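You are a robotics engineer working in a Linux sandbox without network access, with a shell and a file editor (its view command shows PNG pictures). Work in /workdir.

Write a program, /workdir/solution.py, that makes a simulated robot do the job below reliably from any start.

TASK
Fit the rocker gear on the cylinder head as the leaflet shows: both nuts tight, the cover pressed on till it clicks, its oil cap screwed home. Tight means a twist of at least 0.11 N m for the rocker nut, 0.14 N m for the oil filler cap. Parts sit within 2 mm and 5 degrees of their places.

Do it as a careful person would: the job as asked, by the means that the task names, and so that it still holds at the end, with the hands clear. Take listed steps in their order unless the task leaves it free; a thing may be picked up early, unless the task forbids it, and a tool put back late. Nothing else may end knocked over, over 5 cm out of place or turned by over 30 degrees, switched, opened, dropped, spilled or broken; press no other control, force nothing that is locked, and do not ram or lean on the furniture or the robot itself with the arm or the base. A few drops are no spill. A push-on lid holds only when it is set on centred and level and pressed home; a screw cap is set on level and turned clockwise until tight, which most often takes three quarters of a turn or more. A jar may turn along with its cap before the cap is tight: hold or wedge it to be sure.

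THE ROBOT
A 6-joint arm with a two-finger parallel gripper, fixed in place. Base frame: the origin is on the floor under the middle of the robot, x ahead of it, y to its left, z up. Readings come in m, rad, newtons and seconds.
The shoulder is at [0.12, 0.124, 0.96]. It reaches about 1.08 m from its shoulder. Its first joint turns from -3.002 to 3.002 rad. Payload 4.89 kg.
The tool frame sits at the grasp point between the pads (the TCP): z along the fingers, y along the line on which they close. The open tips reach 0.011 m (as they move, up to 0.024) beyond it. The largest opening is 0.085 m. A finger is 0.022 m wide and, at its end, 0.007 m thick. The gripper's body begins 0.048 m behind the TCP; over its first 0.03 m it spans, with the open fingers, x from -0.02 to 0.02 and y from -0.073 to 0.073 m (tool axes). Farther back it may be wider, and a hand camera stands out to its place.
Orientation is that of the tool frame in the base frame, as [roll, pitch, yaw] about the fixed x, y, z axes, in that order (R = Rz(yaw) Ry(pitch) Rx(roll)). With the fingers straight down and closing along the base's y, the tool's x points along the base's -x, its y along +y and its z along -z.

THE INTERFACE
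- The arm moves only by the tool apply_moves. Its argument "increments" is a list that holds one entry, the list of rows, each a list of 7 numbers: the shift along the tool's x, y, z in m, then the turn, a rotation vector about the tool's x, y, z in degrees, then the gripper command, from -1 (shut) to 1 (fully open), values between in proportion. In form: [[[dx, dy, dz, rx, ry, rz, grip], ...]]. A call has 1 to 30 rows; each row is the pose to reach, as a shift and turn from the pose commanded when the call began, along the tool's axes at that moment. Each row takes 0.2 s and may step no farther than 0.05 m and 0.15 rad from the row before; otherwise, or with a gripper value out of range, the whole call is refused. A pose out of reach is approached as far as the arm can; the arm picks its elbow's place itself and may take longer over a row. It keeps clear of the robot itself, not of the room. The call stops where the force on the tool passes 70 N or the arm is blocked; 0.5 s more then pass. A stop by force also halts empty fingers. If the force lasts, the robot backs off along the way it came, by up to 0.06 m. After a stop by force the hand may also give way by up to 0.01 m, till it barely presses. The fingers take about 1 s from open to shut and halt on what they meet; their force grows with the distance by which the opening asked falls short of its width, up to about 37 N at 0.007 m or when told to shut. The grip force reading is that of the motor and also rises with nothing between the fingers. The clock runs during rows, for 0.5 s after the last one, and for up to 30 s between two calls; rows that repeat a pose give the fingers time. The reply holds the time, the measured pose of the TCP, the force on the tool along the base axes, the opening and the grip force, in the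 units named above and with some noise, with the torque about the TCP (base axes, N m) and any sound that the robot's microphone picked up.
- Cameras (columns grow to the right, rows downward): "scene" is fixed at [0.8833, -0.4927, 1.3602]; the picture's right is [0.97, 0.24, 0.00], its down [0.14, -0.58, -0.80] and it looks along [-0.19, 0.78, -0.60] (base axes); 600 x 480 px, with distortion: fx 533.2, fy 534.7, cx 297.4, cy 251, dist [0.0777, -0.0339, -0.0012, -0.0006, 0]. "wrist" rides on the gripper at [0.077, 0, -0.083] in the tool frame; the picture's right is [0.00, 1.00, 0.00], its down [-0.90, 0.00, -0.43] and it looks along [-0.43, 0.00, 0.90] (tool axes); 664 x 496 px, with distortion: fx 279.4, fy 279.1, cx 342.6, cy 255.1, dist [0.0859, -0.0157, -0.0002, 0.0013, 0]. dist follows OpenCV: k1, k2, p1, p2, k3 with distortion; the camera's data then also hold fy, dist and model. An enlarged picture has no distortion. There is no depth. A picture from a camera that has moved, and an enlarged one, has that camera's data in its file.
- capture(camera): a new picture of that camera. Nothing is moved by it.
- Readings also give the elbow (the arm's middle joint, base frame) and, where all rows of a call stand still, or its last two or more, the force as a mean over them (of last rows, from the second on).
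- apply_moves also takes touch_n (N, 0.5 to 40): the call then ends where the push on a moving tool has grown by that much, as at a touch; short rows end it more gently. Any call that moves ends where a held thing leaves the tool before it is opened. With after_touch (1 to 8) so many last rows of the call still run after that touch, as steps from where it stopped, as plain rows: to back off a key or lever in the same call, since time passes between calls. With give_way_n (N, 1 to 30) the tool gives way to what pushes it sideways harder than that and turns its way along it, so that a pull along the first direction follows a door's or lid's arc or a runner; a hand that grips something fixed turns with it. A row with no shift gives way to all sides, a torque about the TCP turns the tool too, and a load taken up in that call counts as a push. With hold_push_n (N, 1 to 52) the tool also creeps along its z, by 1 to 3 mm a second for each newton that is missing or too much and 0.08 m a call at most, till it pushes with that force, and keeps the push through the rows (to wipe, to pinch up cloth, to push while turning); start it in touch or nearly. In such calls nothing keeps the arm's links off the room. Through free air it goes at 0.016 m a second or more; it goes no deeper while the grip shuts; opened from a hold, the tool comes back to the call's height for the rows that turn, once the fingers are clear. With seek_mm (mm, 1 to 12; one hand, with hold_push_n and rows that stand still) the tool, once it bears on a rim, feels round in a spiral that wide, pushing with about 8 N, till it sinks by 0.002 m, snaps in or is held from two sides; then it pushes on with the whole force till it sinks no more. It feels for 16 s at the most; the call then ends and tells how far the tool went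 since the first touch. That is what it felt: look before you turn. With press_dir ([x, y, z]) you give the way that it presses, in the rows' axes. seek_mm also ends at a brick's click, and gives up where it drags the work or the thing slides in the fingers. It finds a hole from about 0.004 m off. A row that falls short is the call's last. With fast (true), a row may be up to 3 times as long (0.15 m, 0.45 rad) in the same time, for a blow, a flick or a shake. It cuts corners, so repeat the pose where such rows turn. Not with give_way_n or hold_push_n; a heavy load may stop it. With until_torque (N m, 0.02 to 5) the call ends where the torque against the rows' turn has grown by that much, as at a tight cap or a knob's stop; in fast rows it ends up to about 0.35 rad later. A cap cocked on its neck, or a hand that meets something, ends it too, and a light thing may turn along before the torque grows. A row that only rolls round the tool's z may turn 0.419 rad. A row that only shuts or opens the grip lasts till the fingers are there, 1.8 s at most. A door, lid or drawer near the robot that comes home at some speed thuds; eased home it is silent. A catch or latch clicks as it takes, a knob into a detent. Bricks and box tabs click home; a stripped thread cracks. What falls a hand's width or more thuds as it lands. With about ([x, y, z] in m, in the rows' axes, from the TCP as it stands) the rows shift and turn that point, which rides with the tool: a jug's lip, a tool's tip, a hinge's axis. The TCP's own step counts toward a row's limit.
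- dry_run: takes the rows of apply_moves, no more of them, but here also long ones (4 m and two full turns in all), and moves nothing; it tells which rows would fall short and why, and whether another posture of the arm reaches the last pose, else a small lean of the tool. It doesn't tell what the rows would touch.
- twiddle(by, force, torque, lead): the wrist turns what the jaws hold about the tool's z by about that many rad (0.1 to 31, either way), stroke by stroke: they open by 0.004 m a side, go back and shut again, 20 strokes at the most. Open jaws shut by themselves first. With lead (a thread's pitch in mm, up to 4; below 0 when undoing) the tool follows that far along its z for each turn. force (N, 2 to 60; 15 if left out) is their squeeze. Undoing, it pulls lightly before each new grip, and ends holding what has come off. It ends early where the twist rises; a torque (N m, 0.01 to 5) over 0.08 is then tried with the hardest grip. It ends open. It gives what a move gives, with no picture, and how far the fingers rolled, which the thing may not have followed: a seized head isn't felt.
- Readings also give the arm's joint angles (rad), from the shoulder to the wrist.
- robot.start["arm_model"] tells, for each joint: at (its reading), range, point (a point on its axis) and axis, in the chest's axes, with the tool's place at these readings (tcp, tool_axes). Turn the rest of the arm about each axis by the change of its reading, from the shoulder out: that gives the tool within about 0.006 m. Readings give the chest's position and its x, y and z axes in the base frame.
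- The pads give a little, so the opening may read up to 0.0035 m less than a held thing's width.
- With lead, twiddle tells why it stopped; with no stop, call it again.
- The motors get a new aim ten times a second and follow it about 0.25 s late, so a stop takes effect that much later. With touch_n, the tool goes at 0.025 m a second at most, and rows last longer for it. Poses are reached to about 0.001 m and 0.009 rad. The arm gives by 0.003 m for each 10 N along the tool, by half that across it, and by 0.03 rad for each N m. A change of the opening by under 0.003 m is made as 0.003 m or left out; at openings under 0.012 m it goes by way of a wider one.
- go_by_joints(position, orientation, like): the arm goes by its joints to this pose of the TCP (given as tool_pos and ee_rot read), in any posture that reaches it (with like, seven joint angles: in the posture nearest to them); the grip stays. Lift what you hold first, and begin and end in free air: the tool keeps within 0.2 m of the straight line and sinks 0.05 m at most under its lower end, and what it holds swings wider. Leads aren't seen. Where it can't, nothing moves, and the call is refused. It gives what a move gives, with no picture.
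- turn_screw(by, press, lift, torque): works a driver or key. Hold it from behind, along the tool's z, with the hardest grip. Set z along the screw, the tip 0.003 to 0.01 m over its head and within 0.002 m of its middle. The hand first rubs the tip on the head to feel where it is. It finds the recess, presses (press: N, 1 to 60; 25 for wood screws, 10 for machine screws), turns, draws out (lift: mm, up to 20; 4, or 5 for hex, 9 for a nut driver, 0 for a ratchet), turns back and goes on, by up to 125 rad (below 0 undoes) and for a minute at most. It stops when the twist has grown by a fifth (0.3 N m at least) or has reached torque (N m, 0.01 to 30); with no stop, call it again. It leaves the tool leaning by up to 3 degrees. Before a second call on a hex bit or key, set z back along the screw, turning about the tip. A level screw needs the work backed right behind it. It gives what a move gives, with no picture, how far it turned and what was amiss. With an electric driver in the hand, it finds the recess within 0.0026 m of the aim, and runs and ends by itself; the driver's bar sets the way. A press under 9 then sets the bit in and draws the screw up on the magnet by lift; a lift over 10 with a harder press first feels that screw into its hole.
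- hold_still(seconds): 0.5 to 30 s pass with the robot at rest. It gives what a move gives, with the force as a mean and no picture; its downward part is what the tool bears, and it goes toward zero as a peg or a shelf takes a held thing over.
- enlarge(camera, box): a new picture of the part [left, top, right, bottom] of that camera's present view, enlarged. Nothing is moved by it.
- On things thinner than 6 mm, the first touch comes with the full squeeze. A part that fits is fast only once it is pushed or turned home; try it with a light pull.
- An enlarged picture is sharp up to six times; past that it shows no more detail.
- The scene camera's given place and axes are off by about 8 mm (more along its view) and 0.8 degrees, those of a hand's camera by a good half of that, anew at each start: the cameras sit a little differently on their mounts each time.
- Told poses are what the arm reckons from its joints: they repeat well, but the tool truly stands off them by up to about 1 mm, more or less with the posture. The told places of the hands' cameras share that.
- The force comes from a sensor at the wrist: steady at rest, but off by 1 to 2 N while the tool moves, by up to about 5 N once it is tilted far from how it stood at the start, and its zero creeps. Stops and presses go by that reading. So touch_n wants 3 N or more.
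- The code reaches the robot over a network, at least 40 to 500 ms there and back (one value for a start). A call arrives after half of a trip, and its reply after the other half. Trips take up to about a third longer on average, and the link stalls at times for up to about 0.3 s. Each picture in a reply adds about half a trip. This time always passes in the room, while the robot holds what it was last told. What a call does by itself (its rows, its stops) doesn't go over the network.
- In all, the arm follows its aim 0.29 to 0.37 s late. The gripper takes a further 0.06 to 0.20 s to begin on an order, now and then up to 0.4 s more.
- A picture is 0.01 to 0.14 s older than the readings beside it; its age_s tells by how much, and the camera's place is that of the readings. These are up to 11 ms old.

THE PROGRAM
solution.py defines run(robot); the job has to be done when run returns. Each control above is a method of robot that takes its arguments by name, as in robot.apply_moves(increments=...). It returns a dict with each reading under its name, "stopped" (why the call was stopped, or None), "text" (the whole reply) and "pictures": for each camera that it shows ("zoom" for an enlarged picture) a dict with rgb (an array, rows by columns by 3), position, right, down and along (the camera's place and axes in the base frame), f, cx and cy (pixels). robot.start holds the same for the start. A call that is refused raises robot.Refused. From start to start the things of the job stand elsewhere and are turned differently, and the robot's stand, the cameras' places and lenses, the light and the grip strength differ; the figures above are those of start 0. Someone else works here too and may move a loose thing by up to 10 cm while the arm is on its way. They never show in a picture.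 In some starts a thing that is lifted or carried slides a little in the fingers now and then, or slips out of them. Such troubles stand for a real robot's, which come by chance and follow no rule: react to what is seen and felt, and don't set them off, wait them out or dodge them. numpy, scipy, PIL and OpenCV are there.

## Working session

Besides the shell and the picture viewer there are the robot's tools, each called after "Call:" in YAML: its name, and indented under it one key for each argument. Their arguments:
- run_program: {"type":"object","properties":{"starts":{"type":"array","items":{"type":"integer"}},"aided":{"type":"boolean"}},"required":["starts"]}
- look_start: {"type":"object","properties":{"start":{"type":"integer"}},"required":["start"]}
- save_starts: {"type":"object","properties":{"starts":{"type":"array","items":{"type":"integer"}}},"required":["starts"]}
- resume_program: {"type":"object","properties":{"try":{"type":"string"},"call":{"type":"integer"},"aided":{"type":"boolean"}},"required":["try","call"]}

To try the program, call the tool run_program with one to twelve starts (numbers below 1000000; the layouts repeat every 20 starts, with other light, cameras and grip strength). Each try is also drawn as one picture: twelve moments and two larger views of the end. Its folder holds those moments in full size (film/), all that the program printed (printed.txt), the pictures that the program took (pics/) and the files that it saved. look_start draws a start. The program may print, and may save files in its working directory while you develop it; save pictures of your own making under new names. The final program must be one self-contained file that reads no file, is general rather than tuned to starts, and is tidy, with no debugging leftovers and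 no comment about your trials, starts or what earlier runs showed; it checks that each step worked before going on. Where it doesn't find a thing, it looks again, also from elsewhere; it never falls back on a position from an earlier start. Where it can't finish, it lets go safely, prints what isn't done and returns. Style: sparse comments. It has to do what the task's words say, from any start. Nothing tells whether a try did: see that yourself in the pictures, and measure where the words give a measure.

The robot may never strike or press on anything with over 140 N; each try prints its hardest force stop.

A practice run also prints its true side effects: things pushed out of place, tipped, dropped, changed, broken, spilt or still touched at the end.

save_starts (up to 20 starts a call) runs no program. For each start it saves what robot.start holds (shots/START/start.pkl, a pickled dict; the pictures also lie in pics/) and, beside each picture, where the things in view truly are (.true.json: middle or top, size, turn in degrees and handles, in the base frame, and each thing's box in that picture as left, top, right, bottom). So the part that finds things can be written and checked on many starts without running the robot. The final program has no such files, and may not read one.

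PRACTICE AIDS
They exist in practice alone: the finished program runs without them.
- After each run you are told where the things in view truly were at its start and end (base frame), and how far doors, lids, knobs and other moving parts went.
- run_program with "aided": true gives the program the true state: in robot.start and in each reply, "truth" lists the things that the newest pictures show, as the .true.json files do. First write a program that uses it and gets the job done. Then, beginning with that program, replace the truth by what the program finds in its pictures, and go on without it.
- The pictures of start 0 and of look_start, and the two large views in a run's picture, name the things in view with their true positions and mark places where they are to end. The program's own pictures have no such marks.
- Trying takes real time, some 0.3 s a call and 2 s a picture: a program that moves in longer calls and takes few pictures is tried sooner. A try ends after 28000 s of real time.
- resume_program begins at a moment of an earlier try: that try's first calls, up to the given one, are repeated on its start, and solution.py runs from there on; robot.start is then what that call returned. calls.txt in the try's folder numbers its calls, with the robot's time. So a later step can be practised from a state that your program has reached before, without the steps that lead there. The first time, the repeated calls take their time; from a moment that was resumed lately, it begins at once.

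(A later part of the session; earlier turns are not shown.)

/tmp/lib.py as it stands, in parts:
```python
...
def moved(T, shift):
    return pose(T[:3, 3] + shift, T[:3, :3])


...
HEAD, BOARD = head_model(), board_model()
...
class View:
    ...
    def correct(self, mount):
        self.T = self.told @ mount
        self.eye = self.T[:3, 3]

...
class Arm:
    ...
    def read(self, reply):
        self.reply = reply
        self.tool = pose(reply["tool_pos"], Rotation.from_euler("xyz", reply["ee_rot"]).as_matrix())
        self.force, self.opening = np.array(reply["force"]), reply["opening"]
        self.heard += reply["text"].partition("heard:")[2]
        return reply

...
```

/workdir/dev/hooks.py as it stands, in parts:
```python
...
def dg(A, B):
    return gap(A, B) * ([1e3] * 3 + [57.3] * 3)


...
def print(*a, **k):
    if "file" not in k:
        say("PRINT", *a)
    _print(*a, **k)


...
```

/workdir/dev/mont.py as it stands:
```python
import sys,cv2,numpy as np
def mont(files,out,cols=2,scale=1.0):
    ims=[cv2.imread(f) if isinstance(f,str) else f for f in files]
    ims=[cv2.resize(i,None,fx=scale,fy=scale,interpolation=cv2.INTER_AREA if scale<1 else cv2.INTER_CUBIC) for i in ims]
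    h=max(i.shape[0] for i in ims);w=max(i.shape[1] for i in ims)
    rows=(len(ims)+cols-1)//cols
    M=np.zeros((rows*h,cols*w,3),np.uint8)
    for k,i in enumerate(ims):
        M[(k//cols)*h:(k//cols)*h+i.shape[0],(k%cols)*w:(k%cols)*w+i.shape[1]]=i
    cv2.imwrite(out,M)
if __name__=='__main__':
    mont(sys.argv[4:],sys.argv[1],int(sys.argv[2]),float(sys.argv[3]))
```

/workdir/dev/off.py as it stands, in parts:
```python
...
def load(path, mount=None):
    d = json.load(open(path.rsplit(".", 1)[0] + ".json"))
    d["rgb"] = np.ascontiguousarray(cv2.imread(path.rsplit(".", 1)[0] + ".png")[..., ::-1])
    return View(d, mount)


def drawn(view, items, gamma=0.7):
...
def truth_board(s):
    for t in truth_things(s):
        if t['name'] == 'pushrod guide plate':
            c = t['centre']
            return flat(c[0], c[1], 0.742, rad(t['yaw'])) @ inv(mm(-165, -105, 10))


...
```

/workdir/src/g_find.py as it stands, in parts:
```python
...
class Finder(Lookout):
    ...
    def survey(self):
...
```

```bash
cd /workdir && cat dev/hooks.py dev/off.py dev/build.sh
```

```text
# ================================================================ dev hooks
import pickle, time, os
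np.set_printoptions(suppress=True, precision=2, linewidth=170)
DEV = dict(n=0, truth=None, t0=time.time(), depth=0, fits=[], job=None)
TRUTH_NAMES = {"pushrod guide plate": GUIDE_PLATE, "pushrod": PUSHROD, "rocker arm": ROCKER_ARM, "rocker pivot ball": PIVOT_BALL,
               "cork cover gasket": CORK_GASKET, "rocker nut": ROCKER_NUT, "rocker cover": ROCKER_COVER, "oil filler cap": OIL_CAP}
MODEL_NAMES = {id(v): k for k, v in list(globals().items()) if isinstance(v, Model)}


def say(*a):
    job = DEV["job"]
    print("[%d %.0fs]" % (DEV.get("calls", 0), job.arm.reply["time"] if job else 0), *a, flush=True, file=DEV.get("out"))


def pm(T):
    return "(%.2f %.2f %.2f | %.1f %.1f %.1f)" % (*(T[:3, 3] * 1e3), *np.degrees(turn_of(T[:3, :3])))


def dg(A, B):
    return gap(A, B) * ([1e3] * 3 + [57.3] * 3)


class Spy:
    def __init__(self, robot):
        self._r = robot
        self.start, self.Refused = robot.start, robot.Refused

    def __getattr__(self, name):
        f = getattr(self._r, name)

        def call(**kw):
            r = f(**kw)
            DEV["calls"] = DEV.get("calls", 0) + 1
            if r.get("truth"):
                DEV["truth"] = r["truth"]
            text = r["text"]
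            tail = text[text.find("]]", text.find("chest axes")) + 2:].strip().replace("\n", " | ") if "chest axes" in text else ""
            opts = {k: v for k, v in kw.items() if k != "increments"}
            if name not in ("capture", "enlarge") and (set(opts) - {"touch_n"} or r["stopped"] or tail or abs(r["force"][2]) > 2.5 and DEV.get("loud")):
                say("  .", name, opts, "F", np.array(r["force"]), "Mz %.3f" % r["moment"][2], "o %.1f g %.0f" % (r["opening"] * 1e3, r["grip_force"]),
                    tail.replace("the force on the tool changed by as much as was asked; the commanded pose now lies on the row's line, as far along as the tool got", "TOUCH"))
            return r
        return call


def overlay(tag, view, items):
    img = np.ascontiguousarray(view.rgb[..., ::-1])
    img = (255 * (img / 255.0) ** 0.7).astype(np.uint8)
    for k, (model, T, others) in enumerate(items):
        _, px, _ = view.outline(model, T, others, max(model.step, 7 / view.scale(apply(T, model.middle))))
        for u, v in px:
            cv2.circle(img, (int(u * 16), int(v * 16)), 12, ((0, 255, 0), (255, 0, 255), (255, 255, 0))[k % 3], -1, cv2.LINE_AA, 4)
    DEV["n"] += 1
    cv2.putText(img, "%d %s" % (DEV["n"], tag), (5, 20), 0, 0.6, (0, 0, 255), 2)
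    cv2.imwrite("ov%03d_%s.jpg" % (DEV["n"], tag.split()[0]), img)


def watch(cls, name, after):
    plain = getattr(cls, name)

    def wrapped(self, *a, **k):
        first = len(DEV["fits"])
        t = time.process_time()
        out = plain(self, *a, **k)
        DEV["cpu"] = time.process_time() - t
        after(self, out, DEV["fits"][first:], *a, **k)
        return out
    setattr(cls, name, wrapped)


_fit = fit


def fit(model, T, views, W=FREE, others=(), *a, **k):
    out = _fit(model, T, views, W, others, *a, **k)
    DEV["fits"].append((model, T, views, others, out))
    DEV["fits"][:-400] = [None] * len(DEV["fits"][:-400])
    return out


def true_of(kind, point):
    things = DEV["truth"] or []
    things = things["things"] if isinstance(things, dict) else things
    c = [t for t in things if TRUTH_NAMES.get(t["name"]) is kind]
    if not c:
        return ""
    t = min(c, key=lambda t: norm(np.array(t["centre"]) - point))
    return "true-est %s yaw %s tilt %s" % (((np.array(t["centre"]) - point) * 1e3).round(1), t["yaw"], t["tilt"])


def qs(fits):
    return " ".join("%.2f" % x[4].quality for x in fits if x)


def after_locate(self, out, fits, thing, *a, **k):
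    mine = [f for f in fits if f and f[4].T is thing.T] or fits[-1:]
    model, _, views, others, f = mine[-1]
    say("locate", thing.kind.name, out, "q %.2f [%s]" % (f.quality, qs(fits)), "pts", f.points, "on board", pm(inv(self.board) @ f.T),
        "yaw %.1f tilt %.1f" % (np.degrees(yaw_of(f.T)), np.degrees(tilt_of(f.T))), true_of(thing.kind, apply(f.T, model.middle)), "cpu %.1f" % DEV["cpu"])
    for v in views:
        overlay("loc " + thing.kind.name + " %.2f" % f.quality, v, [(model, f.T, others)])


def after_sight(self, out, fits, *a, **k):
    model, T, views, others, f = fits[0]
    now = views[0].tool @ self.in_hand
    slid = norm(gap(now, f.T)) > 1e-6
    d = gap(T, now)
    d = np.r_[d[:3] @ views[0].tool[:3, :3] * 1e3, d[3:] @ views[0].tool[:3, :3] * 57.3]
    say("sight", "SLID" if slid else "", MODEL_NAMES[id(model)], "q [%s] n %d" % (qs(fits), f.points), "moved(tool)", d,
        "head %s" % dg(fits[-1][1], self.head)[[0, 1, 2, 5]] if fits[-1][0] is HEAD else "", true_of(self.held.kind, apply(now, model.middle)), "cpu %.1f" % DEV["cpu"])
    overlay("sight", views[0], [(model, now, ())] + ([(HEAD, self.head, fits[-1][3])] if fits[-1][0] is HEAD else []))


def after_seated(self, out, fits, thing, step):
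    model, _, views, others, f = [f for f in fits if f and f[4].T is thing.T][-1]
    say("SEATED" if out else "NOT SEATED", thing.kind.name, "views", len(views), "q %.2f n %d" % (f.quality, f.points),
        "off", dg(nearest_seat(thing.kind, self.head @ step.seat, f.T), f.T), true_of(thing.kind, apply(f.T, model.middle)))
    for v in views:
        overlay("seat", v, [(model, f.T, others)])


def after_shows(self, out, fits, view, thing):
    f = fits[-1][4]
    DEV.setdefault("shows", []).append("%s %.2f/%d" % (thing.kind.name.split()[-1], f.quality, f.points))
    if not out:
        say("NOT SHOWN", DEV["shows"][-1], true_of(thing.kind, thing.middle))
        overlay("notshown", view, [(thing.model, f.T, ())])


def after_recognise(self, out, fits, thing, views):
    say("recognise", thing.kind.name, " ".join("%.2f" % a for a, _ in out[:6]), out and pm(inv(self.board) @ out[0][1]),
        out and true_of(thing.kind, apply(out[0][1], thing.model.middle)), "cpu %.1f" % DEV["cpu"])


def after_pick(self, out, fits, thing, plan):
    say("picked o %.2f g %.0f" % (self.arm.opening * 1e3, self.arm.reply["grip_force"]), "in hand", pm(self.in_hand), "shows", DEV.pop("shows", []))


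def after_plan(self, out, fits, thing, *a, **k):
    if out is None:
        return say("plan: none; cpu %.1f" % DEV["cpu"])
    lean = lambda T: np.degrees(angle(T[:3, 2], -UP))
    put = out.goal @ out.grasp.tool
    say("plan", pm(out.grasp.tool), "w %.1f spare %.0f" % (out.grasp.width * 1e3, out.spare * 1e3), "lean %.0f/%.0f" % (lean(out.pick), lean(put)),
        "roll %.2f/%.2f stretch %.3f" % (self.arm.posture(out.pick).roll, self.arm.posture(put).roll, self.arm.posture(out.pick).stretch), "cpu %.1f" % DEV["cpu"])


def after_calibrate(self, out, fits, *a, **k):
    say("calibrated", out, pm(self.arm.mount), "head", pm(self.head), "q", " ".join("%.2f" % max(f[4].quality for f in fits if f[2][0] is v) for v in {id(f[2][0]): f[2][0] for f in fits}.values()), "cpu %.1f" % DEV["cpu"])


watch(Arm, "close_in", lambda self, out, fits, T, p, *a, **k: say("close_in", out, "off", (apply(self.tool, p) - apply(T, p)) * 1e3))
watch(Job, "locate", after_locate)
watch(Job, "sight", after_sight)
watch(Job, "plan", after_plan)
watch(Job, "seated", after_seated)
watch(Job, "shows", after_shows)
watch(Job, "recognise", after_recognise)
watch(Job, "pick", after_pick)
watch(Job, "seek", lambda self, out, fits, thing: say("SEEK", thing.kind.name, out))
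watch(Job, "catch_thread", lambda self, out, fits, step, free: say("catch_thread", out, "height %.2f" % (self.height(step) * 1e3)))
watch(Job, "tighten", lambda self, out, fits, step: say("tighten", out, "height %.2f" % (self.height(step) * 1e3)))
watch(Job, "fit_board", lambda self, out, fits, *a: say("board", pm(self.board), qs(fits)))
watch(Job, "find_head", lambda self, out, fits, *a: say("head", self.head is not None and pm(self.head)))
_print = print


def print(*a, **k):
    if "file" not in k:
        say("PRINT", *a)
    _print(*a, **k)


watch(Job, "calibrate", after_calibrate)
watch(Job, "lower", lambda self, out, fits, step, h, *a, **k: say("lower to %.1f -> %.2f" % (h * 1e3, self.height(step) * 1e3), out,
                                                            "xy off", (inv(self.head @ step.seat) @ self.arm.tool @ self.in_hand)[:2, 3] * 1e3))


def hint(job, robot):
    truth = robot.start["truth"]
    things = truth["things"] if isinstance(truth, dict) else truth
    for t in things:
        yaw, c = rad(t["yaw"]), np.array(t["centre"])
        if t["name"] == "small cylinder head":
            job.head = flat(c[0], c[1], 0.732, yaw) @ mm(0, 8, 0)
        if t["name"] == "pushrod guide plate":
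            job.board = flat(c[0], c[1], 0.742, yaw) @ inv(mm(-165, -105, 10))
        kind = TRUTH_NAMES.get(t["name"])
        if kind:
            R = turn((0, 0, yaw))
            job.things.append(Thing(kind, pose(c - R @ kind.model.middle, R)))


ALL_KINDS = {k.name: k for k in TRUTH_NAMES.values()}


def checkpoint(job, name, **extra):
    arm = job.arm
    state = dict(board=job.board, head=job.head, things=[{k: (v.name if k == "kind" else v) for k, v in vars(t).items() if k != "model"} for t in job.things],
                 held=job.things.index(job.held) if job.held else None, extra=extra, calls=DEV.get("calls", 0),
                 job={k: v for k, v in vars(job).items() if k in ("in_hand", "width")},
                 arm={k: getattr(arm, k) for k in ("grip", "holding", "mount", "aim", "bias")},
                 start={k: v for k, v in DEV["start"].items() if k != "truth"})
    pickle.dump(state, open("cp_%s.pkl" % name, "wb"))
    say("CHECKPOINT", name)


def restore(robot, path):
    state = pickle.load(open(path, "rb"))
    DEV["out"] = open("log.txt", "w")
    now, spy = robot.start, Spy(robot)
    spy.start = DEV["start"] = state["start"]
    job = DEV["job"] = Job(spy)
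    job.arm.read(now)
    vars(job.arm).update(state["arm"])
    vars(job).update(state["job"])
    job.board, job.head = state["board"], state["head"]
    for d in state["things"]:
        t = Thing(ALL_KINDS[d.pop("kind")], d["T"])
        vars(t).update(d)
        job.things.append(t)
    job.held = None if state["held"] is None else job.things[state["held"]]
    DEV["calls"] = state["calls"]
    return job, state["extra"]


def begin(robot):
    DEV["out"] = open("log.txt", "w")
    DEV["start"] = robot.start
    job = DEV["job"] = Job(Spy(robot))
    return job



_do = Job.do


def do(self, step):
    k = [s is step for s in STEPS].index(True)
    checkpoint(self, k, k=k)
    say("=====", k, step.kind.name)
    DEV["loud"] = bool(step.kind.pitch) or step.kind is ROCKER_COVER
    _do(self, step)


Job.do = do
_Job, _run = Job, run
RESUME = None


def run(robot):
    global Job, STEPS_ALL
    if RESUME:
        job, extra = restore(robot, RESUME)
        for step in STEPS[extra["k"]:extra["k"] + RESUME_STEPS]:
            job.do(step)
        return job.retire()
    job = begin(robot)
    Job = lambda robot: job
    try:
        _run(robot)
    except BaseException:
        import traceback
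        say("CRASH", traceback.format_exc())
        raise
    finally:
        Job = _Job
    say("END real %.0f cpu %.0f" % (time.time() - DEV["t0"], time.process_time()))
"""Offline helpers: loads the library (src + hooks) and pictures of a run."""
import glob, json, os
_src = "".join(open(f).read() for f in sorted(glob.glob("/workdir/src/[a-z]_*.py"))) + open("/workdir/dev/hooks.py").read()
open("/tmp/lib.py", "w").write(_src)
exec(compile(_src, "/tmp/lib.py", "exec"))
import sys
sys.path.insert(0, "/workdir/dev")
from mont import mont


def load(path, mount=None):
    d = json.load(open(path.rsplit(".", 1)[0] + ".json"))
    d["rgb"] = np.ascontiguousarray(cv2.imread(path.rsplit(".", 1)[0] + ".png")[..., ::-1])
    return View(d, mount)


def drawn(view, items, gamma=0.7):
    img = (255 * (view.rgb[..., ::-1] / 255.0) ** gamma).astype(np.uint8).copy()
    for k, (model, T, *others) in enumerate(items):
        _, px, _ = view.outline(model, T, others[0] if others else (), max(model.step, 5 / view.scale(apply(T, model.middle))))
        for u, v in px:
            cv2.circle(img, (int(u * 16), int(v * 16)), 12, ((0, 255, 0), (255, 0, 255), (255, 255, 0))[k % 3], -1, cv2.LINE_AA, 4)
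    return img


def truth_things(s):
    return json.load(open(f'/workdir/shots/{s % 20}/pics/000_scene.true.json'))['things']


def truth_board(s):
    for t in truth_things(s):
        if t['name'] == 'pushrod guide plate':
            c = t['centre']
            return flat(c[0], c[1], 0.742, rad(t['yaw'])) @ inv(mm(-165, -105, 10))


def unpickled(d, mount=None):
    T = d['told']
    v = View(dict(rgb=d['rgb'], position=T[:3, 3], right=T[:3, 0], down=T[:3, 1], along=T[:3, 2], f=d['f'][0], fy=d['f'][1], cx=d['c'][0], cy=d['c'][1], dist=d['dist']), mount)
    v.tool = d['tool']
    v.hand = [(hand_model(d.get('opening', 85)), v.tool)]
    return v
#!/bin/bash
# usage: dev/build.sh [extra dev files...]
cd /workdir; cat src/[a-z]_*.py "$@" > solution.py; python3 -m py_compile solution.py && wc -l solution.py
```

```bash
cd /workdir && wc -l runs/012_*/log.txt; ls runs/012_start42 | head -20; grep -n "=====" runs/012_start42/log.txt; awk '/===== 7/{f=1} f' runs/012_start42/log.txt | cut -c1-260 | head -70
```

```text
   90 runs/012_start40/log.txt
  262 runs/012_start42/log.txt
  101 runs/012_start45/log.txt
  104 runs/012_start47/log.txt
  557 total
calls.txt
cp_0.pkl
cp_1.pkl
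cp_2.pkl
cp_3.pkl
cp_4.pkl
cp_5.pkl
cp_6.pkl
cp_7.pkl
film
film.png
log.txt
ov001_loc.jpg
ov002_loc.jpg
ov003_sight.jpg
ov004_sight.jpg
ov005_seat.jpg
ov006_loc.jpg
ov007_loc.jpg
ov008_sight.jpg
12:[23 50s] ===== 0 guide plate
25:[49 127s] ===== 1 pushrod
48:[106 256s] ===== 2 pushrod
60:[134 319s] ===== 3 rocker arm
72:[162 382s] ===== 4 rocker arm
84:[188 436s] ===== 5 pivot ball
96:[216 498s] ===== 6 pivot ball
108:[242 583s] ===== 7 rocker nut
[242 583s] ===== 7 rocker nut
[248 599s] locate rocker nut True q 0.66 [0.78 0.78 0.77 0.52 0.50 0.66 0.66] pts 679 on board (314.58 -181.46 -3.87 | 90.0 -2.0 -2.1) yaw -47.7 tilt 90.0 true-est [-0.   0.5  0.3] yaw -47.0 tilt 90 cpu 1.5
[248 599s] plan: none; cpu 0.0
[248 599s] plan (0.00 17.16 27.78 | 104.1 104.1 -37.9) w 18.4 spare 8 lean 50/40 roll 1.85/-0.25 stretch 0.642 cpu 1.1
[253 612s] close_in False off [ 0.2  -0.6  -0.32]
[255 616s] picked o 18.50 g 30 in hand (5.08 0.00 32.25 | -104.1 -104.1 37.9) shows ['nut 0.65/107', 'nut 0.83/327']
[257 622s] sight  NUT q [0.82 0.84 0.84 0.54 0.84] n 255 moved(tool) [-0.31  0.42  0.15  0.63 -0.38 -0.38]  true-est [0.4 0.  0.3] yaw 29.0 tilt 1 cpu 0.2
[259 625s]   . apply_moves {'touch_n': 3} F [-0.2 -1.8 -0.7] Mz 0.110 o 18.5 g 29 stopped in row 9: TOUCH
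[267 645s] locate rocker nut True q 0.79 [0.88 0.88 0.88 0.63 0.62 0.79 0.79] pts 610 on board (281.08 -120.33 0.24 | 0.0 0.0 73.1) yaw 28.1 tilt 0.0 true-est [ 0.4  0.2 -0.3] yaw 29.0 tilt 0 cpu 0.9
[267 645s] plan (0.00 0.00 34.19 | 90.0 155.9 0.0) w 16.0 spare 8 lean 0/0 roll 0.30/-0.03 stretch 0.784 cpu 1.7
[272 660s] close_in False off [ 0.06 -0.11 -0.04]
[274 664s] picked o 16.00 g 25 in hand (0.11 0.00 34.25 | 90.0 155.9 0.0) shows ['nut 0.61/75', 'nut 0.60/58', 'nut 0.95/268']
[275 664s]   . apply_moves {} F [ 0.4 -0.4 -0.2] Mz 0.000 o 8.8 g 0 stopped in row 3: the held thing left the tool; the commanded pose is now the measured one
[275 666s] PRINT the part left the fingers; trying again
[279 673s] recognise rocker nut 1.48 0.72 0.72 0.67 (281.95 -121.10 -0.18 | -2.4 -2.0 71.1) true-est [0.5 0.9 0.2] yaw 28.0 tilt 0 cpu 1.5
[283 683s] locate rocker nut True q 0.71 [0.86 0.86 0.61 0.86 0.61 0.74 0.71] pts 588 on board (281.16 -120.06 -0.71 | 0.0 0.0 72.4) yaw 27.4 tilt 0.0 true-est [0.1 0.1 0.7] yaw 28.0 tilt 0 cpu 1.0
[283 683s] SEEK rocker nut True
[283 683s] plan (0.00 0.00 34.19 | 90.0 155.9 0.0) w 16.0 spare 8 lean 0/0 roll 0.32/-0.03 stretch 0.784 cpu 1.7
[288 698s] close_in False off [0.11 0.56 0.01]
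[290 700s]   . apply_moves {} F [ 0.1 -0.2  0.2] Mz -0.020 o 8.0 g 0 stopped in row 6: the held thing left the tool; the commanded pose is now the measured one
[290 702s] PRINT the part left the fingers; trying again
[294 709s] recognise rocker nut 1.50 0.67 0.63 0.55 (288.00 -121.64 7.83 | 74.7 53.6 52.9) true-est [ 0.5 -0.3  0.3] yaw 28.0 tilt 90 cpu 1.4
[298 720s] locate rocker nut True q 0.84 [0.80 0.79 0.67 0.80 0.67 0.84 0.84] pts 676 on board (288.15 -121.85 8.05 | 76.5 56.7 56.7) yaw 28.0 tilt 90.0 true-est [-0.  -0.3  0.4] yaw 28.0 tilt 90 cpu 1.0
[298 720s] SEEK rocker nut True
[298 720s] plan: none; cpu 0.0
[298 720s] plan (0.00 19.24 28.14 | 97.5 97.5 -45.5) w 18.4 spare 8 lean 40/50 roll 0.54/-0.23 stretch 0.949 cpu 1.5
[302 730s]   . apply_moves {'touch_n': 5} F [-3.5 -0.2  2.6] Mz -0.240 o 34.8 g 0 
[303 736s] close_in False off [-0.09  0.31 -0.31]
[305 740s] picked o 18.50 g 39 in hand (9.01 0.00 32.41 | -97.5 -97.5 45.5) shows ['nut 0.95/268', 'nut 0.85/300']
[307 745s] sight  NUT q [0.82 0.77 0.76 0.83 0.83] n 247 moved(tool) [-0.41  0.4   0.14  0.31 -0.32 -0.25]  true-est [ 0.5 -0.2 -0.1] yaw 90.0 tilt 0 cpu 0.2
[309 748s]   . apply_moves {'touch_n': 3} F [-1.4 -1.6 -1.1] Mz 0.160 o 18.5 g 39 stopped in row 9: TOUCH
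[317 769s] locate rocker nut True q 0.88 [0.87 0.88 0.87 0.63 0.63 0.88 0.88] pts 613 on board (280.13 -120.50 0.17 | 0.0 0.0 134.9) yaw 89.8 tilt 0.0 true-est [ 0.1 -0.4 -0.2] yaw 90.0 tilt 0 cpu 0.9
[317 769s] plan (0.00 0.00 34.19 | 155.9 90.0 0.0) w 16.0 spare 8 lean 0/0 roll 0.27/-0.03 stretch 0.783 cpu 1.4
[322 784s] close_in False off [ 0.05  0.14 -0.17]
[324 788s] picked o 16.00 g 27 in hand (-0.03 0.00 34.02 | 155.9 90.0 0.0) shows ['nut 0.65/75', 'nut 0.60/57', 'nut 0.96/266']
[326 794s] sight SLID NUT q [0.78 0.89 0.89 0.89 0.88] n 176 moved(tool) [-0.6   0.45  2.47  0.21  0.27  0.21]  true-est [ 0.8 -0.   1. ] yaw -101.0 tilt 0 cpu 0.2
[328 797s] sight  NUT q [0.84 0.85 0.84 0.85 0.84 0.70] n 179 moved(tool) [ 0.04 -0.   -0.04  0.01  0.01 -0.01] head [ 0.2  -0.12 -0.02 -0.  ] true-est [ 0.9 -0.2  1.1] yaw -101.0 tilt 1 cpu 0.3
[332 804s] close_in False off [-0.52 -0.08  0.71]
[333 804s]   . apply_moves {'touch_n': 4} F [0.5 0.  0.2] Mz -0.010 o 16.0 g 27 stopped in row 6: TOUCH
[333 806s] lower to 4.8 -> 7.11 True xy off [ 0.31 -0.2 ]
[334 806s]   . apply_moves {} F [4.  0.6 2.7] Mz 0.020 o 16.0 g 27 
[335 812s]   . apply_moves {} F [ 0.4 -0.7 -5.4] Mz -0.010 o 16.0 g 27 
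[336 816s] catch_thread True height 6.71
[339 819s]   . twiddle {'by': 26.200882730938876, 'force': 20, 'torque': 0.18, 'lead': 1.25} F [ 0.1 -0.4 -0.5] Mz 0.000 o 25.3 g 0 fingers rolled: 17.628 | strokes: 7
[340 884s]   . twiddle {'by': 26.200882730938876, 'force': 20, 'torque': 0.18, 'lead': 1.25} F [ 0.3 -0.3  0. ] Mz 0.000 o 25.3 g 0 fingers rolled: 15.708 | strokes: 6
[340 946s] tighten False height -0.23
[343 950s] SEATED rocker nut views 1 q 0.82 n 268 off [ 0.4  -0.01  0.5   0.46 -0.09  0.  ] true-est [-0.1 -0.3  0.2] yaw -28.0 tilt 0
[349 965s] locate rocker nut True q 0.69 [0.76 0.00 0.00 0.00 0.00 0.69 0.69] pts 573 on board (29.60 -72.62 107.10 | 0.0 0.0 16.0) yaw -29.1 tilt 0.0 true-est [ 0.2 -0.6 -0. ] yaw -28.0 tilt 0 cpu 1.0
[349 965s] plan (0.00 0.00 34.19 | 90.0 -155.9 -0.0) w 16.0 spare 8 lean 0/0 roll -0.50/-0.03 stretch 0.653 cpu 1.4
[354 978s] close_in False off [-0.36 -0.27 -0.09]
[356 980s]   . apply_moves {} F [ 0.1 -0.7 -0.3] Mz -0.010 o 8.5 g 0 stopped in row 5: the held thing left the tool; the commanded pose is now the measured one
[356 982s] PRINT the part left the fingers; trying again
[360 988s] recognise rocker nut 0.69 0.69 0.67 0.67 (197.39 26.12 7.93 | 64.6 73.8 65.1) true-est [ 83.  -56.9   1.8] yaw 70.0 tilt 0 cpu 2.4
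[362 995s] locate rocker nut False q 0.24 [0.22 0.22 0.22 0.24 0.24] pts 331 on board (215.69 25.80 8.06 | 67.9 78.5 64.3) yaw 42.1 tilt 96.1 true-est [ 70.1 -44.    2.5] yaw 70.0 tilt 0 cpu 0.6
[364 998s] locate rocker nut False q 0.23 [0.21 0.21 0.22 0.21 0.23] pts 296 on board (212.83 26.19 7.86 | 67.9 79.1 64.0) yaw 42.1 tilt 96.6 true-est [ 71.9 -46.3   2.8] yaw 70.0 tilt 0 cpu 0.6
[366 1001s] locate rocker nut False q 0.22 [0.21 0.21 0.21 0.23 0.22] pts 319 on board (200.45 25.92 8.09 | 68.1 79.2 64.2) yaw 42.4 tilt 96.7 true-est [ 80.8 -54.9   2.6] yaw 70.0 tilt 0 cpu 0.5
[368 1006s] recognise rocker nut 0.64 0.60 0.51 (181.28 27.49 7.96 | 63.2 74.6 60.7) true-est [ 93.6 -69.1   1.8] yaw 70.0 tilt 0 cpu 2.7
[372 1020s] locate rocker nut False q 0.02 [0.21 0.21 0.17 0.33 0.24 0.02] pts 22 on board (182.64 49.60 -4.45 | 63.6 68.0 65.1) yaw 37.3 tilt 86.6 true-est [ 77.1 -83.6  13.4] yaw 70.0 tilt 0 cpu 3.1
[376 1031s] locate rocker nut False q 0.34 [0.25 0.26 0.32 0.20 0.24 0.34] pts 456 on board (-23.92 -116.86 16.77 | 76.3 11.8 7.4) yaw -36.3 tilt 77.1 true-est [74.2  1.7 97.7] yaw -28.0 tilt 0 cpu 2.2
[378 1036s] recognise rocker nut 0.66 0.59 0.53 (220.15 28.97 7.92 | 69.1 -68.2 -63.4) true-est [ 78.9 -55.6   1.7] yaw 70.0 tilt 0 cpu 2.4
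[380 1042s] locate rocker nut False q 0.21 [0.25 0.25 0.25 0.21 0.21] pts 275 on board (233.38 25.79 7.65 | 62.6 -65.4 -65.8) yaw -127.2 tilt 84.2 true-est [ 71.6 -44.2   0.9] yaw 70.0 tilt 0 cpu 0.5
[382 1045s] locate rocker nut False q 0.23 [0.25 0.22 0.22 0.25 0.23] pts 276 on board (253.73 25.85 7.82 | 63.3 -68.8 -65.1) yaw -127.7 tilt 87.0 true-est [ 57.1 -30.    1.2] yaw 70.0 tilt 0 cpu 0.6
[384 1052s] recognise rocker nut  [] [] cpu 2.5
[386 1058s] recognise rocker nut 1.02 0.55 0.54 0.50 (105.83 103.50 8.08 | 74.2 51.9 50.5) true-est [  96.2 -174.2    1. ] yaw 70.0 tilt 0 cpu 4.3
[388 1068s] locate rocker nut False q 0.00 [0.02 0.00 0.01 0.01 0.00] pts 177 on board (114.35 103.80 7.91 | 81.1 -47.8 -48.4) yaw -107.4 tilt 90.4 true-est [ 102.6 -179.9    1.8] yaw 70.0 tilt 0 cpu 0.8
[390 1072s] locate rocker nut False q 0.10 [0.29 0.25 0.28 0.29 0.10] pts 215 on board (193.60 -151.23 1.97 | 104.9 -7.8 -12.6) yaw -63.0 tilt 104.9 true-est [-52.2 176.9 117. ] yaw -28.0 tilt 0 cpu 1.8
[394 1085s] locate rocker nut False q 0.21 [0.26 0.27 0.41 0.18 0.31 0.21] pts 668 on board (-22.82 -189.71 9.51 | 105.5 0.0 -0.1) yaw -45.1 tilt 105.5 true-est [126.6  52.5 109.6] yaw -28.0 tilt 0 cpu 1.8
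[396 1092s] recognise rocker nut 1.05 0.85 0.65 0.65 0.58 (-11.03 -189.01 -4.56 | 10.8 -112.5 -132.8) true-est [105.8  46.3 119.6] yaw -28.0 tilt 0 cpu 3.6
[400 1108s] locate rocker nut False q 0.35 [0.45 0.29 0.28 0.30 0.27 0.35] pts 422 on board (-13.51 -169.88 -4.80 | 100.7 5.8 29.8) yaw -4.4 tilt 99.2 true-est [103.   47.4 122.9] yaw -28.0 tilt 0 cpu 2.8
[402 1112s] locate rocker nut False q 0.28 [0.14 0.02 0.11 0.20 0.28] pts 290 on board (156.99 49.33 0.63 | -6.6 -0.2 61.7) yaw 16.7 tilt 6.3 true-est [ 101.7 -109.5   -0.5] yaw 70.0 tilt 0 cpu 0.8
```

```bash
cd /workdir && for s in 45 47; do echo "--- $s"; grep -E "=====|PRINT|NOT |SEEK|CRASH|END" runs/012_start$s/log.txt | cut -c1-200; tail -3 runs/012_start$s/log.txt | cut -c1-200; ls runs/012_start$s | grep -v -E "^ov|^cp_"; done
```

```text
--- 45
[23 55s] ===== 0 guide plate
[51 138s] ===== 1 pushrod
[77 195s] ===== 2 pushrod
[103 253s] ===== 3 rocker arm
[129 306s] ===== 4 rocker arm
[155 361s] ===== 5 pivot ball
[157 365s] NOT SHOWN ball 0.25/37 true-est [2.4 2.  0.2] yaw -45.0 tilt 0
[175 405s] SEEK pivot ball True
[199 459s] ===== 6 pivot ball
[201 463s] NOT SHOWN cover 0.03/419 true-est [-39.6  49.1   1.6] yaw -27.0 tilt 0
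[207 478s] SEEK rocker cover True
[207 478s] locate rocker cover True q 0.72 [0.87 0.87 0.87 0.44 0.37 0.71 0.72] pts 1135 on board (262.52 73.26 -0.40 | -0.0 -0.0 -161.7) yaw 153.3 tilt 0.0 true-est [0.2 0.3 0.6] yaw -27.0 tilt 0 cpu
[207 478s] SEEK rocker cover True
[211 487s] locate pivot ball True q 0.93 [0.94 0.88 0.93 0.93] pts 352 on board (209.87 -17.00 8.08 | 0.0 -0.0 43.4) yaw -1.7 tilt 0.0 true-est [ 0.3 -0.2  0.1] yaw -45.0 tilt 0 cpu 0.5
log.txt
pics
printed.txt
solution.py
--- 47
[23 58s] ===== 0 guide plate
[37 108s] PRINT the part left the fingers; trying again
[45 127s] SEEK guide plate True
[65 172s] ===== 1 pushrod
[91 232s] ===== 2 pushrod
[117 291s] ===== 3 rocker arm
[143 345s] ===== 4 rocker arm
[169 405s] ===== 5 pivot ball
[195 462s] ===== 6 pivot ball
[221 522s] ===== 7 rocker nut
[221 522s] SEATED pivot ball views 1 q 0.94 n 129 off [ 0.33  0.21  0.47 -0.78  0.    0.  ] true-est [ 0.3  0.4 -0.9] yaw -166.0 tilt 0
[221 522s] CHECKPOINT 7
[221 522s] ===== 7 rocker nut
log.txt
pics
printed.txt
solution.py
```

```bash
cd /workdir && grep -E "left the tool|SLID|NOT SHOWN|PRINT" runs/012_*/log.txt | cut -c1-230 | head -40; sed -n 12,34p runs/012_start47/log.txt | cut -c1-220; cat runs/012_start45/printed.txt | tail -5
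```

```text
runs/012_start40/log.txt:[25 75s] NOT SHOWN pushrod 0.13/12 true-est [2.6 1.6 0.2] yaw -45.0 tilt 0
runs/012_start40/log.txt:[111 254s] PRINT there is no way to grip the pushrod; trying again
runs/012_start40/log.txt:[142 332s] PRINT there is no way to grip the pushrod; trying again
runs/012_start40/log.txt:[149 352s] PRINT there is no way to grip the pushrod; trying again
runs/012_start42/log.txt:[177 415s] sight SLID ARM q [0.61 0.61 0.61 0.56 0.72] n 617 moved(tool) [-1.3   0.4   0.34  0.08 -3.64  0.09]  true-est [-0.4 -0.   1.8] yaw -116.0 tilt 0 cpu 0.4
runs/012_start42/log.txt:[275 664s]   . apply_moves {} F [ 0.4 -0.4 -0.2] Mz 0.000 o 8.8 g 0 stopped in row 3: the held thing left the tool; the commanded pose is now the measured one
runs/012_start42/log.txt:[275 666s] PRINT the part left the fingers; trying again
runs/012_start42/log.txt:[290 700s]   . apply_moves {} F [ 0.1 -0.2  0.2] Mz -0.020 o 8.0 g 0 stopped in row 6: the held thing left the tool; the commanded pose is now the measured one
runs/012_start42/log.txt:[290 702s] PRINT the part left the fingers; trying again
runs/012_start42/log.txt:[326 794s] sight SLID NUT q [0.78 0.89 0.89 0.89 0.88] n 176 moved(tool) [-0.6   0.45  2.47  0.21  0.27  0.21]  true-est [ 0.8 -0.   1. ] yaw -101.0 tilt 0 cpu 0.2
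runs/012_start42/log.txt:[356 980s]   . apply_moves {} F [ 0.1 -0.7 -0.3] Mz -0.010 o 8.5 g 0 stopped in row 5: the held thing left the tool; the commanded pose is now the measured one
runs/012_start42/log.txt:[356 982s] PRINT the part left the fingers; trying again
runs/012_start42/log.txt:[412 1142s] PRINT there is no way to grip the rocker nut; trying again
runs/012_start42/log.txt:[419 1194s] PRINT there is no way to grip the rocker nut; trying again
runs/012_start42/log.txt:[450 1313s] PRINT there is no way to grip the rocker nut; trying again
runs/012_start42/log.txt:[515 1548s] PRINT Stopped: the rocker nut isn't to be found. Not fitted: rocker nut, rocker nut, gasket, rocker cover, oil cap.
runs/012_start45/log.txt:[157 365s] NOT SHOWN ball 0.25/37 true-est [2.4 2.  0.2] yaw -45.0 tilt 0
runs/012_start45/log.txt:[201 463s] NOT SHOWN cover 0.03/419 true-est [-39.6  49.1   1.6] yaw -27.0 tilt 0
runs/012_start47/log.txt:[37 104s]   . apply_moves {} F [ 0.3  0.8 -0.7] Mz 0.010 o 0.0 g 31 heard: thud | stopped in row 13: the held thing left the tool; the commanded pose is now the measured one
runs/012_start47/log.txt:[37 108s] PRINT the part left the fingers; trying again
runs/012_start47/log.txt:[158 383s] sight SLID ARM q [0.51 0.77 0.72 0.76 0.70] n 582 moved(tool) [-0.16  0.07  2.05 -0.38 -1.27 -0.09]  true-est [ 0.  -0.   0.3] yaw -84.0 tilt 0 cpu 0.4
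[23 58s] ===== 0 guide plate
[29 86s] locate guide plate True q 0.84 [0.93 0.92 0.23 0.21 0.26 0.84 0.84] pts 1087 on board (-165.21 -103.91 10.48 | -0.0 -0.0 0.0) yaw -180.0 tilt 0.0 true-est [ 0.1  0.2 -1. ] yaw -180.0 tilt 0 cpu 1.0
[29 86s] plan (0.00 11.33 31.86 | 122.0 -122.0 10.7) w 3.8 spare 8 lean 10/10 roll 0.54/-1.32 stretch 0.848 cpu 1.0
[34 100s] close_in False off [-0.56  0.65  0.16]
[36 104s] picked o 4.00 g 35 in hand (4.95 -0.00 33.39 | -122.0 122.0 -10.7) shows ['plate 0.85/275', 'gasket 0.85/472', 'pushrod 0.78/66', 'pushrod 0.35/10', 'arm 0.58/245', 'plate 0.93/485']
[37 104s]   . apply_moves {} F [ 0.3  0.8 -0.7] Mz 0.010 o 0.0 g 31 heard: thud | stopped in row 13: the held thing left the tool; the commanded pose is now the measured one
[37 108s] PRINT the part left the fingers; trying again
[41 115s] recognise guide plate 1.88 0.75 0.51 (-88.61 -43.13 -0.62 | -2.0 -1.9 -140.3) true-est [0.9 1.3 0.1] yaw -141.0 tilt 0 cpu 1.7
[45 127s] locate guide plate True q 0.88 [0.75 0.93 0.93 0.20 0.18 0.88 0.88] pts 1139 on board (-89.02 -43.46 0.09 | 0.0 -0.0 -140.5) yaw 39.5 tilt 0.0 true-est [ 0.3  0.7 -0.6] yaw -141.0 tilt 0 cpu 1.5
[45 127s] SEEK guide plate True
[45 127s] plan (0.00 -11.33 31.86 | -122.0 -122.0 -10.7) w 3.8 spare 8 lean 10/10 roll -0.22/-1.32 stretch 0.862 cpu 1.0
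[50 141s] close_in False off [ 0.12 -0.46 -0.13]
[52 145s] picked o 4.00 g 36 in hand (5.99 0.00 33.27 | 122.0 122.0 10.7) shows ['plate 0.93/485']
[54 149s] sight  PLATE q [0.90 0.89 0.90 0.90 0.89] n 456 moved(tool) [ 0.26  0.06  0.03  0.01 -0.   -0.13]  true-est [0.5 0.6 0.2] yaw -84.0 tilt 0 cpu 0.2
[56 152s] sight  PLATE q [0.88 0.88 0.88 0.88 0.87 0.89] n 455 moved(tool) [ 0.    0.01 -0.02  0.02  0.05  0.02] head [0.04 0.13 0.01 0.  ] true-est [ 0.5 -0.4 -0.1] yaw -84.0 tilt 0 cpu 0.3
[60 159s] close_in False off [ 0.3  -0.13  0.3 ]
[61 161s] lower to 45.0 -> 44.90 False xy off [-0.28  0.13]
[62 167s] lower to -3.0 -> 0.18 False xy off [0.33 0.03]
[65 172s] SEATED guide plate views 1 q 0.90 n 395 off [-0.03 -0.35  0.02  0.15  0.1  -0.03] true-est [ 0.3  0.2 -0.7] yaw -84.0 tilt 0
[65 172s] CHECKPOINT 1
[65 172s] ===== 1 pushrod
[71 186s] locate pushrod True q 0.92 [0.84 0.83 0.09 0.11 0.06 0.91 0.92] pts 336 on board (-245.34 -103.75 0.16 | -0.0 -0.0 0.6) yaw -179.4 tilt 0.0 true-est [ 0.   0.4 -0.2] yaw -180.0 tilt 0 cpu 1.7
[71 186s] plan (0.00 0.00 92.22 | 166.3 -68.9 0.0) w 7.0 spare 8 lean 0/0 roll -0.13/-1.37 stretch 0.875 cpu 0.8
```

```bash
cd /workdir && sed -n 25,48p runs/012_start42/log.txt | cut -c1-220; sed -n 1,12p runs/012_start45/log.txt | cut -c1-220;  sed -n 1,12p runs/012_start40/log.txt | cut -c1-220
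```

```text
[49 127s] ===== 1 pushrod
[55 140s] locate pushrod True q 0.87 [0.98 0.97 0.31 0.23 0.31 0.85 0.87] pts 342 on board (-245.00 -103.76 1.28 | 0.0 0.0 52.1) yaw 7.1 tilt 0.0 true-est [ 0.2  0.1 -0.6] yaw -45.0 tilt 0 cpu 1.3
[55 140s] plan (0.00 0.00 92.22 | 23.5 -178.5 -0.0) w 7.0 spare 8 lean 0/0 roll 0.05/0.48 stretch 0.497 cpu 0.3
[60 151s] close_in False off [ 0.02  0.29 -0.  ]
[62 155s] picked o 6.70 g 38 in hand (0.12 0.00 92.22 | 23.5 -178.5 -0.0) shows ['gasket 0.84/451', 'pushrod 0.40/10', 'pushrod 0.35/9', 'pushrod 0.97/171']
[64 159s] sight  ROD q [0.93 0.91 0.95 0.89 0.89] n 160 moved(tool) [-0.25 -0.08  0.13  0.51 -0.38  0.14]  true-est [-0.4 -0.2 -0.9] yaw -93.0 tilt 1 cpu 0.2
[66 163s] sight  ROD q [0.82 0.77 0.77 0.80 0.70 0.65] n 163 moved(tool) [-0.28  0.15  0.09 -0.07 -0.2   0.08] head [ 0.12 -0.23  0.05  0.01] true-est [-0.5 -0.4 -0.1] yaw -93.0 tilt 1 cpu 0.2
[70 170s] close_in False off [0.22 0.14 0.16]
[71 172s] lower to 50.0 -> 49.96 False xy off [-0.18  0.32]
[72 172s]   . apply_moves {'touch_n': 8} F [-0.2 -0.2  1.1] Mz 0.010 o 6.7 g 38 stopped in row 28: TOUCH
[72 179s] lower to -3.0 -> 0.46 True xy off [-0.05  0.05]
[80 201s] NOT SEATED pushrod views 3 q 0.44 n 296 off [ 0.13  0.25 -0.05  0.47 -0.9   0.  ] true-est [-0.8  0.5  0.3] yaw -94.0 tilt 0
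[86 217s] locate pushrod True q 0.64 [0.40 0.74 0.00 0.00 0.00 0.69 0.64] pts 222 on board (48.45 -66.29 14.79 | 0.0 0.0 3.0) yaw -42.1 tilt 0.0 true-est [-0.6  0.3 -0.2] yaw -94.0 tilt 0 cpu 5.3
[86 217s] plan (0.00 0.00 92.22 | 23.5 -178.5 -0.0) w 7.0 spare 4 lean 0/0 roll 0.49/0.48 stretch 0.660 cpu 0.5
[91 227s] close_in False off [ 0.02 -0.16 -0.32]
[93 230s] picked o 6.70 g 38 in hand (0.27 0.00 92.00 | 23.5 -178.5 -0.0) shows ['pushrod 0.31/10', 'ball 0.78/37', 'ball 0.71/43', 'cap 0.71/145', 'pushrod 0.80/74']
[95 232s] sight  ROD q [0.92 0.91 0.88 0.88 0.89] n 164 moved(tool) [-0.33  0.36  0.12  0.19 -0.4   0.09]  true-est [-0.8 -0.2  0.2] yaw -93.0 tilt 0 cpu 0.2
[97 237s] sight  ROD q [0.83 0.57 0.75 0.77 0.79 0.65] n 165 moved(tool) [-0.26  0.14  0.08 -0.08 -0.19  0.06] head [ 0.1  -0.06  0.03  0.01] true-est [-0.6 -0.5 -0.4] yaw -93.0 tilt 0 cpu 0.2
[101 243s] close_in False off [-0.13  0.36 -0.34]
[102 245s] lower to 50.0 -> 50.16 False xy off [-0.08 -0.23]
[103 252s] lower to -3.0 -> -0.04 False xy off [-0.36 -0.1 ]
[106 256s] SEATED pushrod views 1 q 0.81 n 77 off [-0.08 -0.23  1.04 -0.35 -0.55  0.  ] true-est [ 0.1 -0.6 -0.8] yaw -94.0 tilt 0
[106 256s] CHECKPOINT 2
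[106 256s] ===== 2 pushrod
[7 13s] board (761.43 225.29 723.36 | 0.0 0.0 -44.7) 0.62 0.63 0.37
[7 13s] head (778.42 272.88 731.36 | 0.0 0.0 177.0)
[23 55s] calibrated True (2.58 3.26 7.14 | 0.4 -0.1 0.2) head (779.90 276.51 731.75 | -0.1 -0.0 177.3) q 0.72 0.80 0.75 0.79 0.47 0.86 0.84 0.77 cpu 2.6
[23 55s] board (765.45 227.80 731.84 | -0.0 -0.0 -45.1) 0.69 0.68 0.32
[23 55s] recognise rocker cover 1.52 0.91 0.82 (325.71 68.16 -1.44 | 1.3 2.2 -160.7) true-est [0.4 1.1 1.6] yaw -26.0 tilt 0 cpu 2.4
[23 55s] recognise oil cap 1.77 1.12 1.04 0.80 0.70 0.70 (-263.01 134.92 -0.16 | 1.3 0.8 44.6) true-est [-0.2 -0.1 -0.2] yaw 120.0 tilt 0 cpu 1.2
[23 55s] recognise rocker arm 1.61 1.60 1.40 0.94 0.85 0.80 (-37.16 -112.32 0.13 | -1.0 1.6 -75.4) true-est [-0.1  0.4 -0.3] yaw -120.0 tilt 0 cpu 2.7
[23 55s] recognise rocker arm 1.60 0.90 0.85 0.80 0.77 (311.89 -149.15 0.02 | -0.6 -0.8 -154.9) true-est [ 0.   0.4 -0.1] yaw 160.0 tilt 0 cpu 2.6
[23 55s] recognise rocker nut 1.66 1.66 0.60 0.55 (-30.61 -156.22 -0.14 | 1.7 0.8 88.8) true-est [ 0.6  0.1 -0.2] yaw -14.0 tilt 0 cpu 8.6
[23 55s] recognise rocker nut 1.66 0.60 0.57 0.55 (119.70 -153.70 -0.32 | -1.0 0.1 90.9) true-est [ 0.8  0.3 -0. ] yaw -73.0 tilt 0 cpu 6.0
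[23 55s] CHECKPOINT 0
[23 55s] ===== 0 guide plate
[7 11s] board (694.59 304.34 717.44 | 0.0 -0.0 -45.3) 0.75 0.62 0.60
[7 11s] head (714.10 311.52 725.44 | 0.0 0.0 -45.0)
[23 50s] calibrated True (-0.17 -3.84 -2.10 | 0.3 0.1 -0.0) head (706.86 311.05 731.74 | 0.0 0.0 -45.1) q 0.75 0.83 0.82 0.91 0.42 0.87 0.85 0.87 cpu 2.8
[23 50s] board (693.74 298.35 731.80 | 0.0 -0.0 -45.0) 0.54 0.72 0.70
[23 50s] recognise rocker cover 1.62 1.09 0.55 (326.28 56.92 -0.31 | 0.1 0.4 71.6) true-est [0.1 0.4 0.5] yaw 27.0 tilt 0 cpu 2.5
[23 50s] recognise oil cap 1.68 0.90 0.77 0.70 0.66 0.57 (13.03 -125.69 0.05 | -1.2 -0.7 46.8) true-est [ 0.  -0.5 -0.3] yaw -159.0 tilt 0 cpu 1.2
[23 50s] recognise rocker arm 1.41 1.33 1.14 1.03 (370.39 -117.44 -2.01 | 11.6 12.2 53.7) true-est [ 1.2 -0.4 -1.2] yaw 10.0 tilt 17 cpu 2.3
[23 50s] recognise rocker arm 1.33 1.14 1.03 (-8.67 127.93 -0.22 | -0.2 -0.8 98.1) true-est [1.4 1.3 0.1] yaw 53.0 tilt 0 cpu 1.6
[23 50s] recognise rocker nut 1.75 1.68 1.57 1.09 0.77 0.72 (180.54 16.24 -0.15 | -0.2 -0.3 43.5) true-est [ 0.2 -0.1 -0.1] yaw 59.0 tilt 0 cpu 5.9
[23 50s] recognise rocker nut 1.57 1.09 0.95 0.77 0.72 0.70 (228.91 143.03 0.03 | -0.0 -1.1 58.1) true-est [ 0.5  0.5 -0.3] yaw 14.0 tilt 0 cpu 6.6
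[23 50s] CHECKPOINT 0
[23 50s] ===== 0 guide plate
```

```bash
cd /workdir
cat /tmp/w9.py | head -50; python3 - <<'EOF'
import pickle
d=pickle.load(open('/workdir/runs/011_start20/survey.pkl','rb'))
print(type(d), d.keys() if isinstance(d,dict) else len(d))
EOF
```

```text
exec(open('/workdir/dev/off.py').read())
for s in range(20,30):
    d=pickle.load(open(f'/workdir/runs/011_start{s}/survey.pkl','rb'))
    views=[unpickled(v) for v in d['views']]
    job=Job.__new__(Job); job.things=[]; job.held=None
    th=[t for t in truth_things(s) if t['name']=='small cylinder head'][0]; c=th['centre']
    job.head=H=flat(c[0],c[1],0.732,rad(th['yaw']))@mm(0,8,0); job.board=truth_board(s)
    m0=np.eye(4)

    m,_,q=fit_mount([(HEAD,H),(BOARD,job.board)],views,m0,(15,12,9,6,4,3,2,1.4,1))
    job.fit_board(views,27,0)
    job.things=[Thing(kind,job.board@T) for kind,T in ON_STANDS]
    DEV['truth']=truth_things(s); t=time.time()
    print(s,'mount',pm(m),'board',dg(truth_board(s),job.board))
    for kind in LOOSE:
        thing=Thing(kind,job.board); found=job.recognise(thing,views)
        if found:
            thing.T=found[0][1]; job.things.append(thing)
            mid=lambda T:apply(T,kind.model.middle)
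            rest=[round(float(a),2) for a,T in found if norm(mid(T)-thing.middle)>0.03]
            print('  ',kind.name,'%.2f'%found[0][0],rest[:4],'tilt %.0f'%np.degrees(tilt_of(thing.T)),'yaw %.0f'%np.degrees(yaw_of(thing.T)),true_of(kind,thing.middle)[:-16])
        else: print('  ',kind.name,'MISSING')
    print('   %.1fs'%(time.time()-t))
<class 'dict'> dict_keys(['board', 'views'])
```

```bash
cd /workdir && ls runs/012_start45/pics | head -30 | tr '\n' ' '; ls runs/012_start42 | tr '\n' ' ' | cut -c1-900
```

```text
000_scene.json 000_scene.png 000_wrist.json 000_wrist.png 001_scene.json 001_scene.png 004_zoom.json 004_zoom.png 006_zoom.json 006_zoom.png 009_zoom.json 009_zoom.png 012_zoom.json 012_zoom.png 015_zoom.json 015_zoom.png 018_zoom.json 018_zoom.png 021_zoom.json 021_zoom.png 024_zoom.json 024_zoom.png 027_zoom.json 027_zoom.png 029_zoom.json 029_zoom.png 032_zoom.json 032_zoom.png 035_zoom.json 035_zoom.png calls.txt cp_0.pkl cp_1.pkl cp_2.pkl cp_3.pkl cp_4.pkl cp_5.pkl cp_6.pkl cp_7.pkl film film.png log.txt ov001_loc.jpg ov002_loc.jpg ov003_sight.jpg ov004_sight.jpg ov005_seat.jpg ov006_loc.jpg ov007_loc.jpg ov008_sight.jpg ov009_sight.jpg ov010_seat.jpg ov011_seat.jpg ov012_seat.jpg ov013_loc.jpg ov014_loc.jpg ov015_sight.jpg ov016_sight.jpg ov017_seat.jpg ov018_loc.jpg ov019_loc.jpg ov020_sight.jpg ov021_sight.jpg ov022_seat.jpg ov023_seat.jpg ov024_loc.jpg ov025_loc.jpg ov026_sight.jpg ov027_sight.jpg ov028_seat.jpg ov029_seat.jpg ov030_loc.jpg ov031_loc.jpg ov032_sight.jpg ov033_sight.jpg ov034_seat.jpg ov035_loc.jpg ov036_loc.jpg ov037_sight.jpg ov038_sight.jpg ov039_seat.jpg ov040_seat.jpg ov041_loc.jpg ov042_loc.jpg ov043_sight.jpg ov044_sight.jpg ov045_seat.jpg ov046_loc.jpg ov047_loc.jpg ov048_sight.jpg ov049_loc.jpg ov050_loc.jpg ov051_loc.jpg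 ov052_loc.jpg ov053_loc.jpg ov054_l
```

```bash
cd /workdir && cat > /tmp/x1.py <<'EOF'
exec(open('/workdir/dev/off.py').read())
s=45
st=pickle.load(open(f'runs/012_start{s}/cp_0.pkl','rb'))
ims=[]
B=truth_board(s)
print(dg(B,st['board']))
for n in ('004','006'):
  try:
    v=load(f'runs/012_start{s}/pics/{n}_zoom.png')
  except Exception as e:
    print(e); continue
  v.told=moved(v.told,-st['arm']['bias']); v.correct(st['arm']['mount'])
  ims.append(cv2.resize(drawn(v,[(BOARD,st['board'])]),None,fx=1.4,fy=1.4))
cv2.imwrite('/tmp/a.jpg',np.hstack(ims))
EOF
python3 /tmp/x1.py; head -12 runs/012_start45/log.txt >/dev/null; head -12 runs/012_start42/calls.txt | cut -c1-150; ls runs/012_start45/pics | head -12
```

```text
[0 0s] PRINT [-1.47 -1.77 -0.16 -0.   -0.   -0.06]
[-1.47 -1.77 -0.16 -0.   -0.   -0.06]
1 0.1 s capture
2 3.6 s apply_moves
3 3.8 s enlarge
4 7.0 s apply_moves
5 7.2 s enlarge
6 10.3 s apply_moves
7 10.5 s enlarge
8 16.4 s apply_moves
9 16.6 s enlarge
10 21.3 s apply_moves
11 21.4 s enlarge
12 26.3 s apply_moves
000_scene.json
000_scene.png
000_wrist.json
000_wrist.png
001_scene.json
001_scene.png
004_zoom.json
004_zoom.png
006_zoom.json
006_zoom.png
009_zoom.json
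009_zoom.png
```

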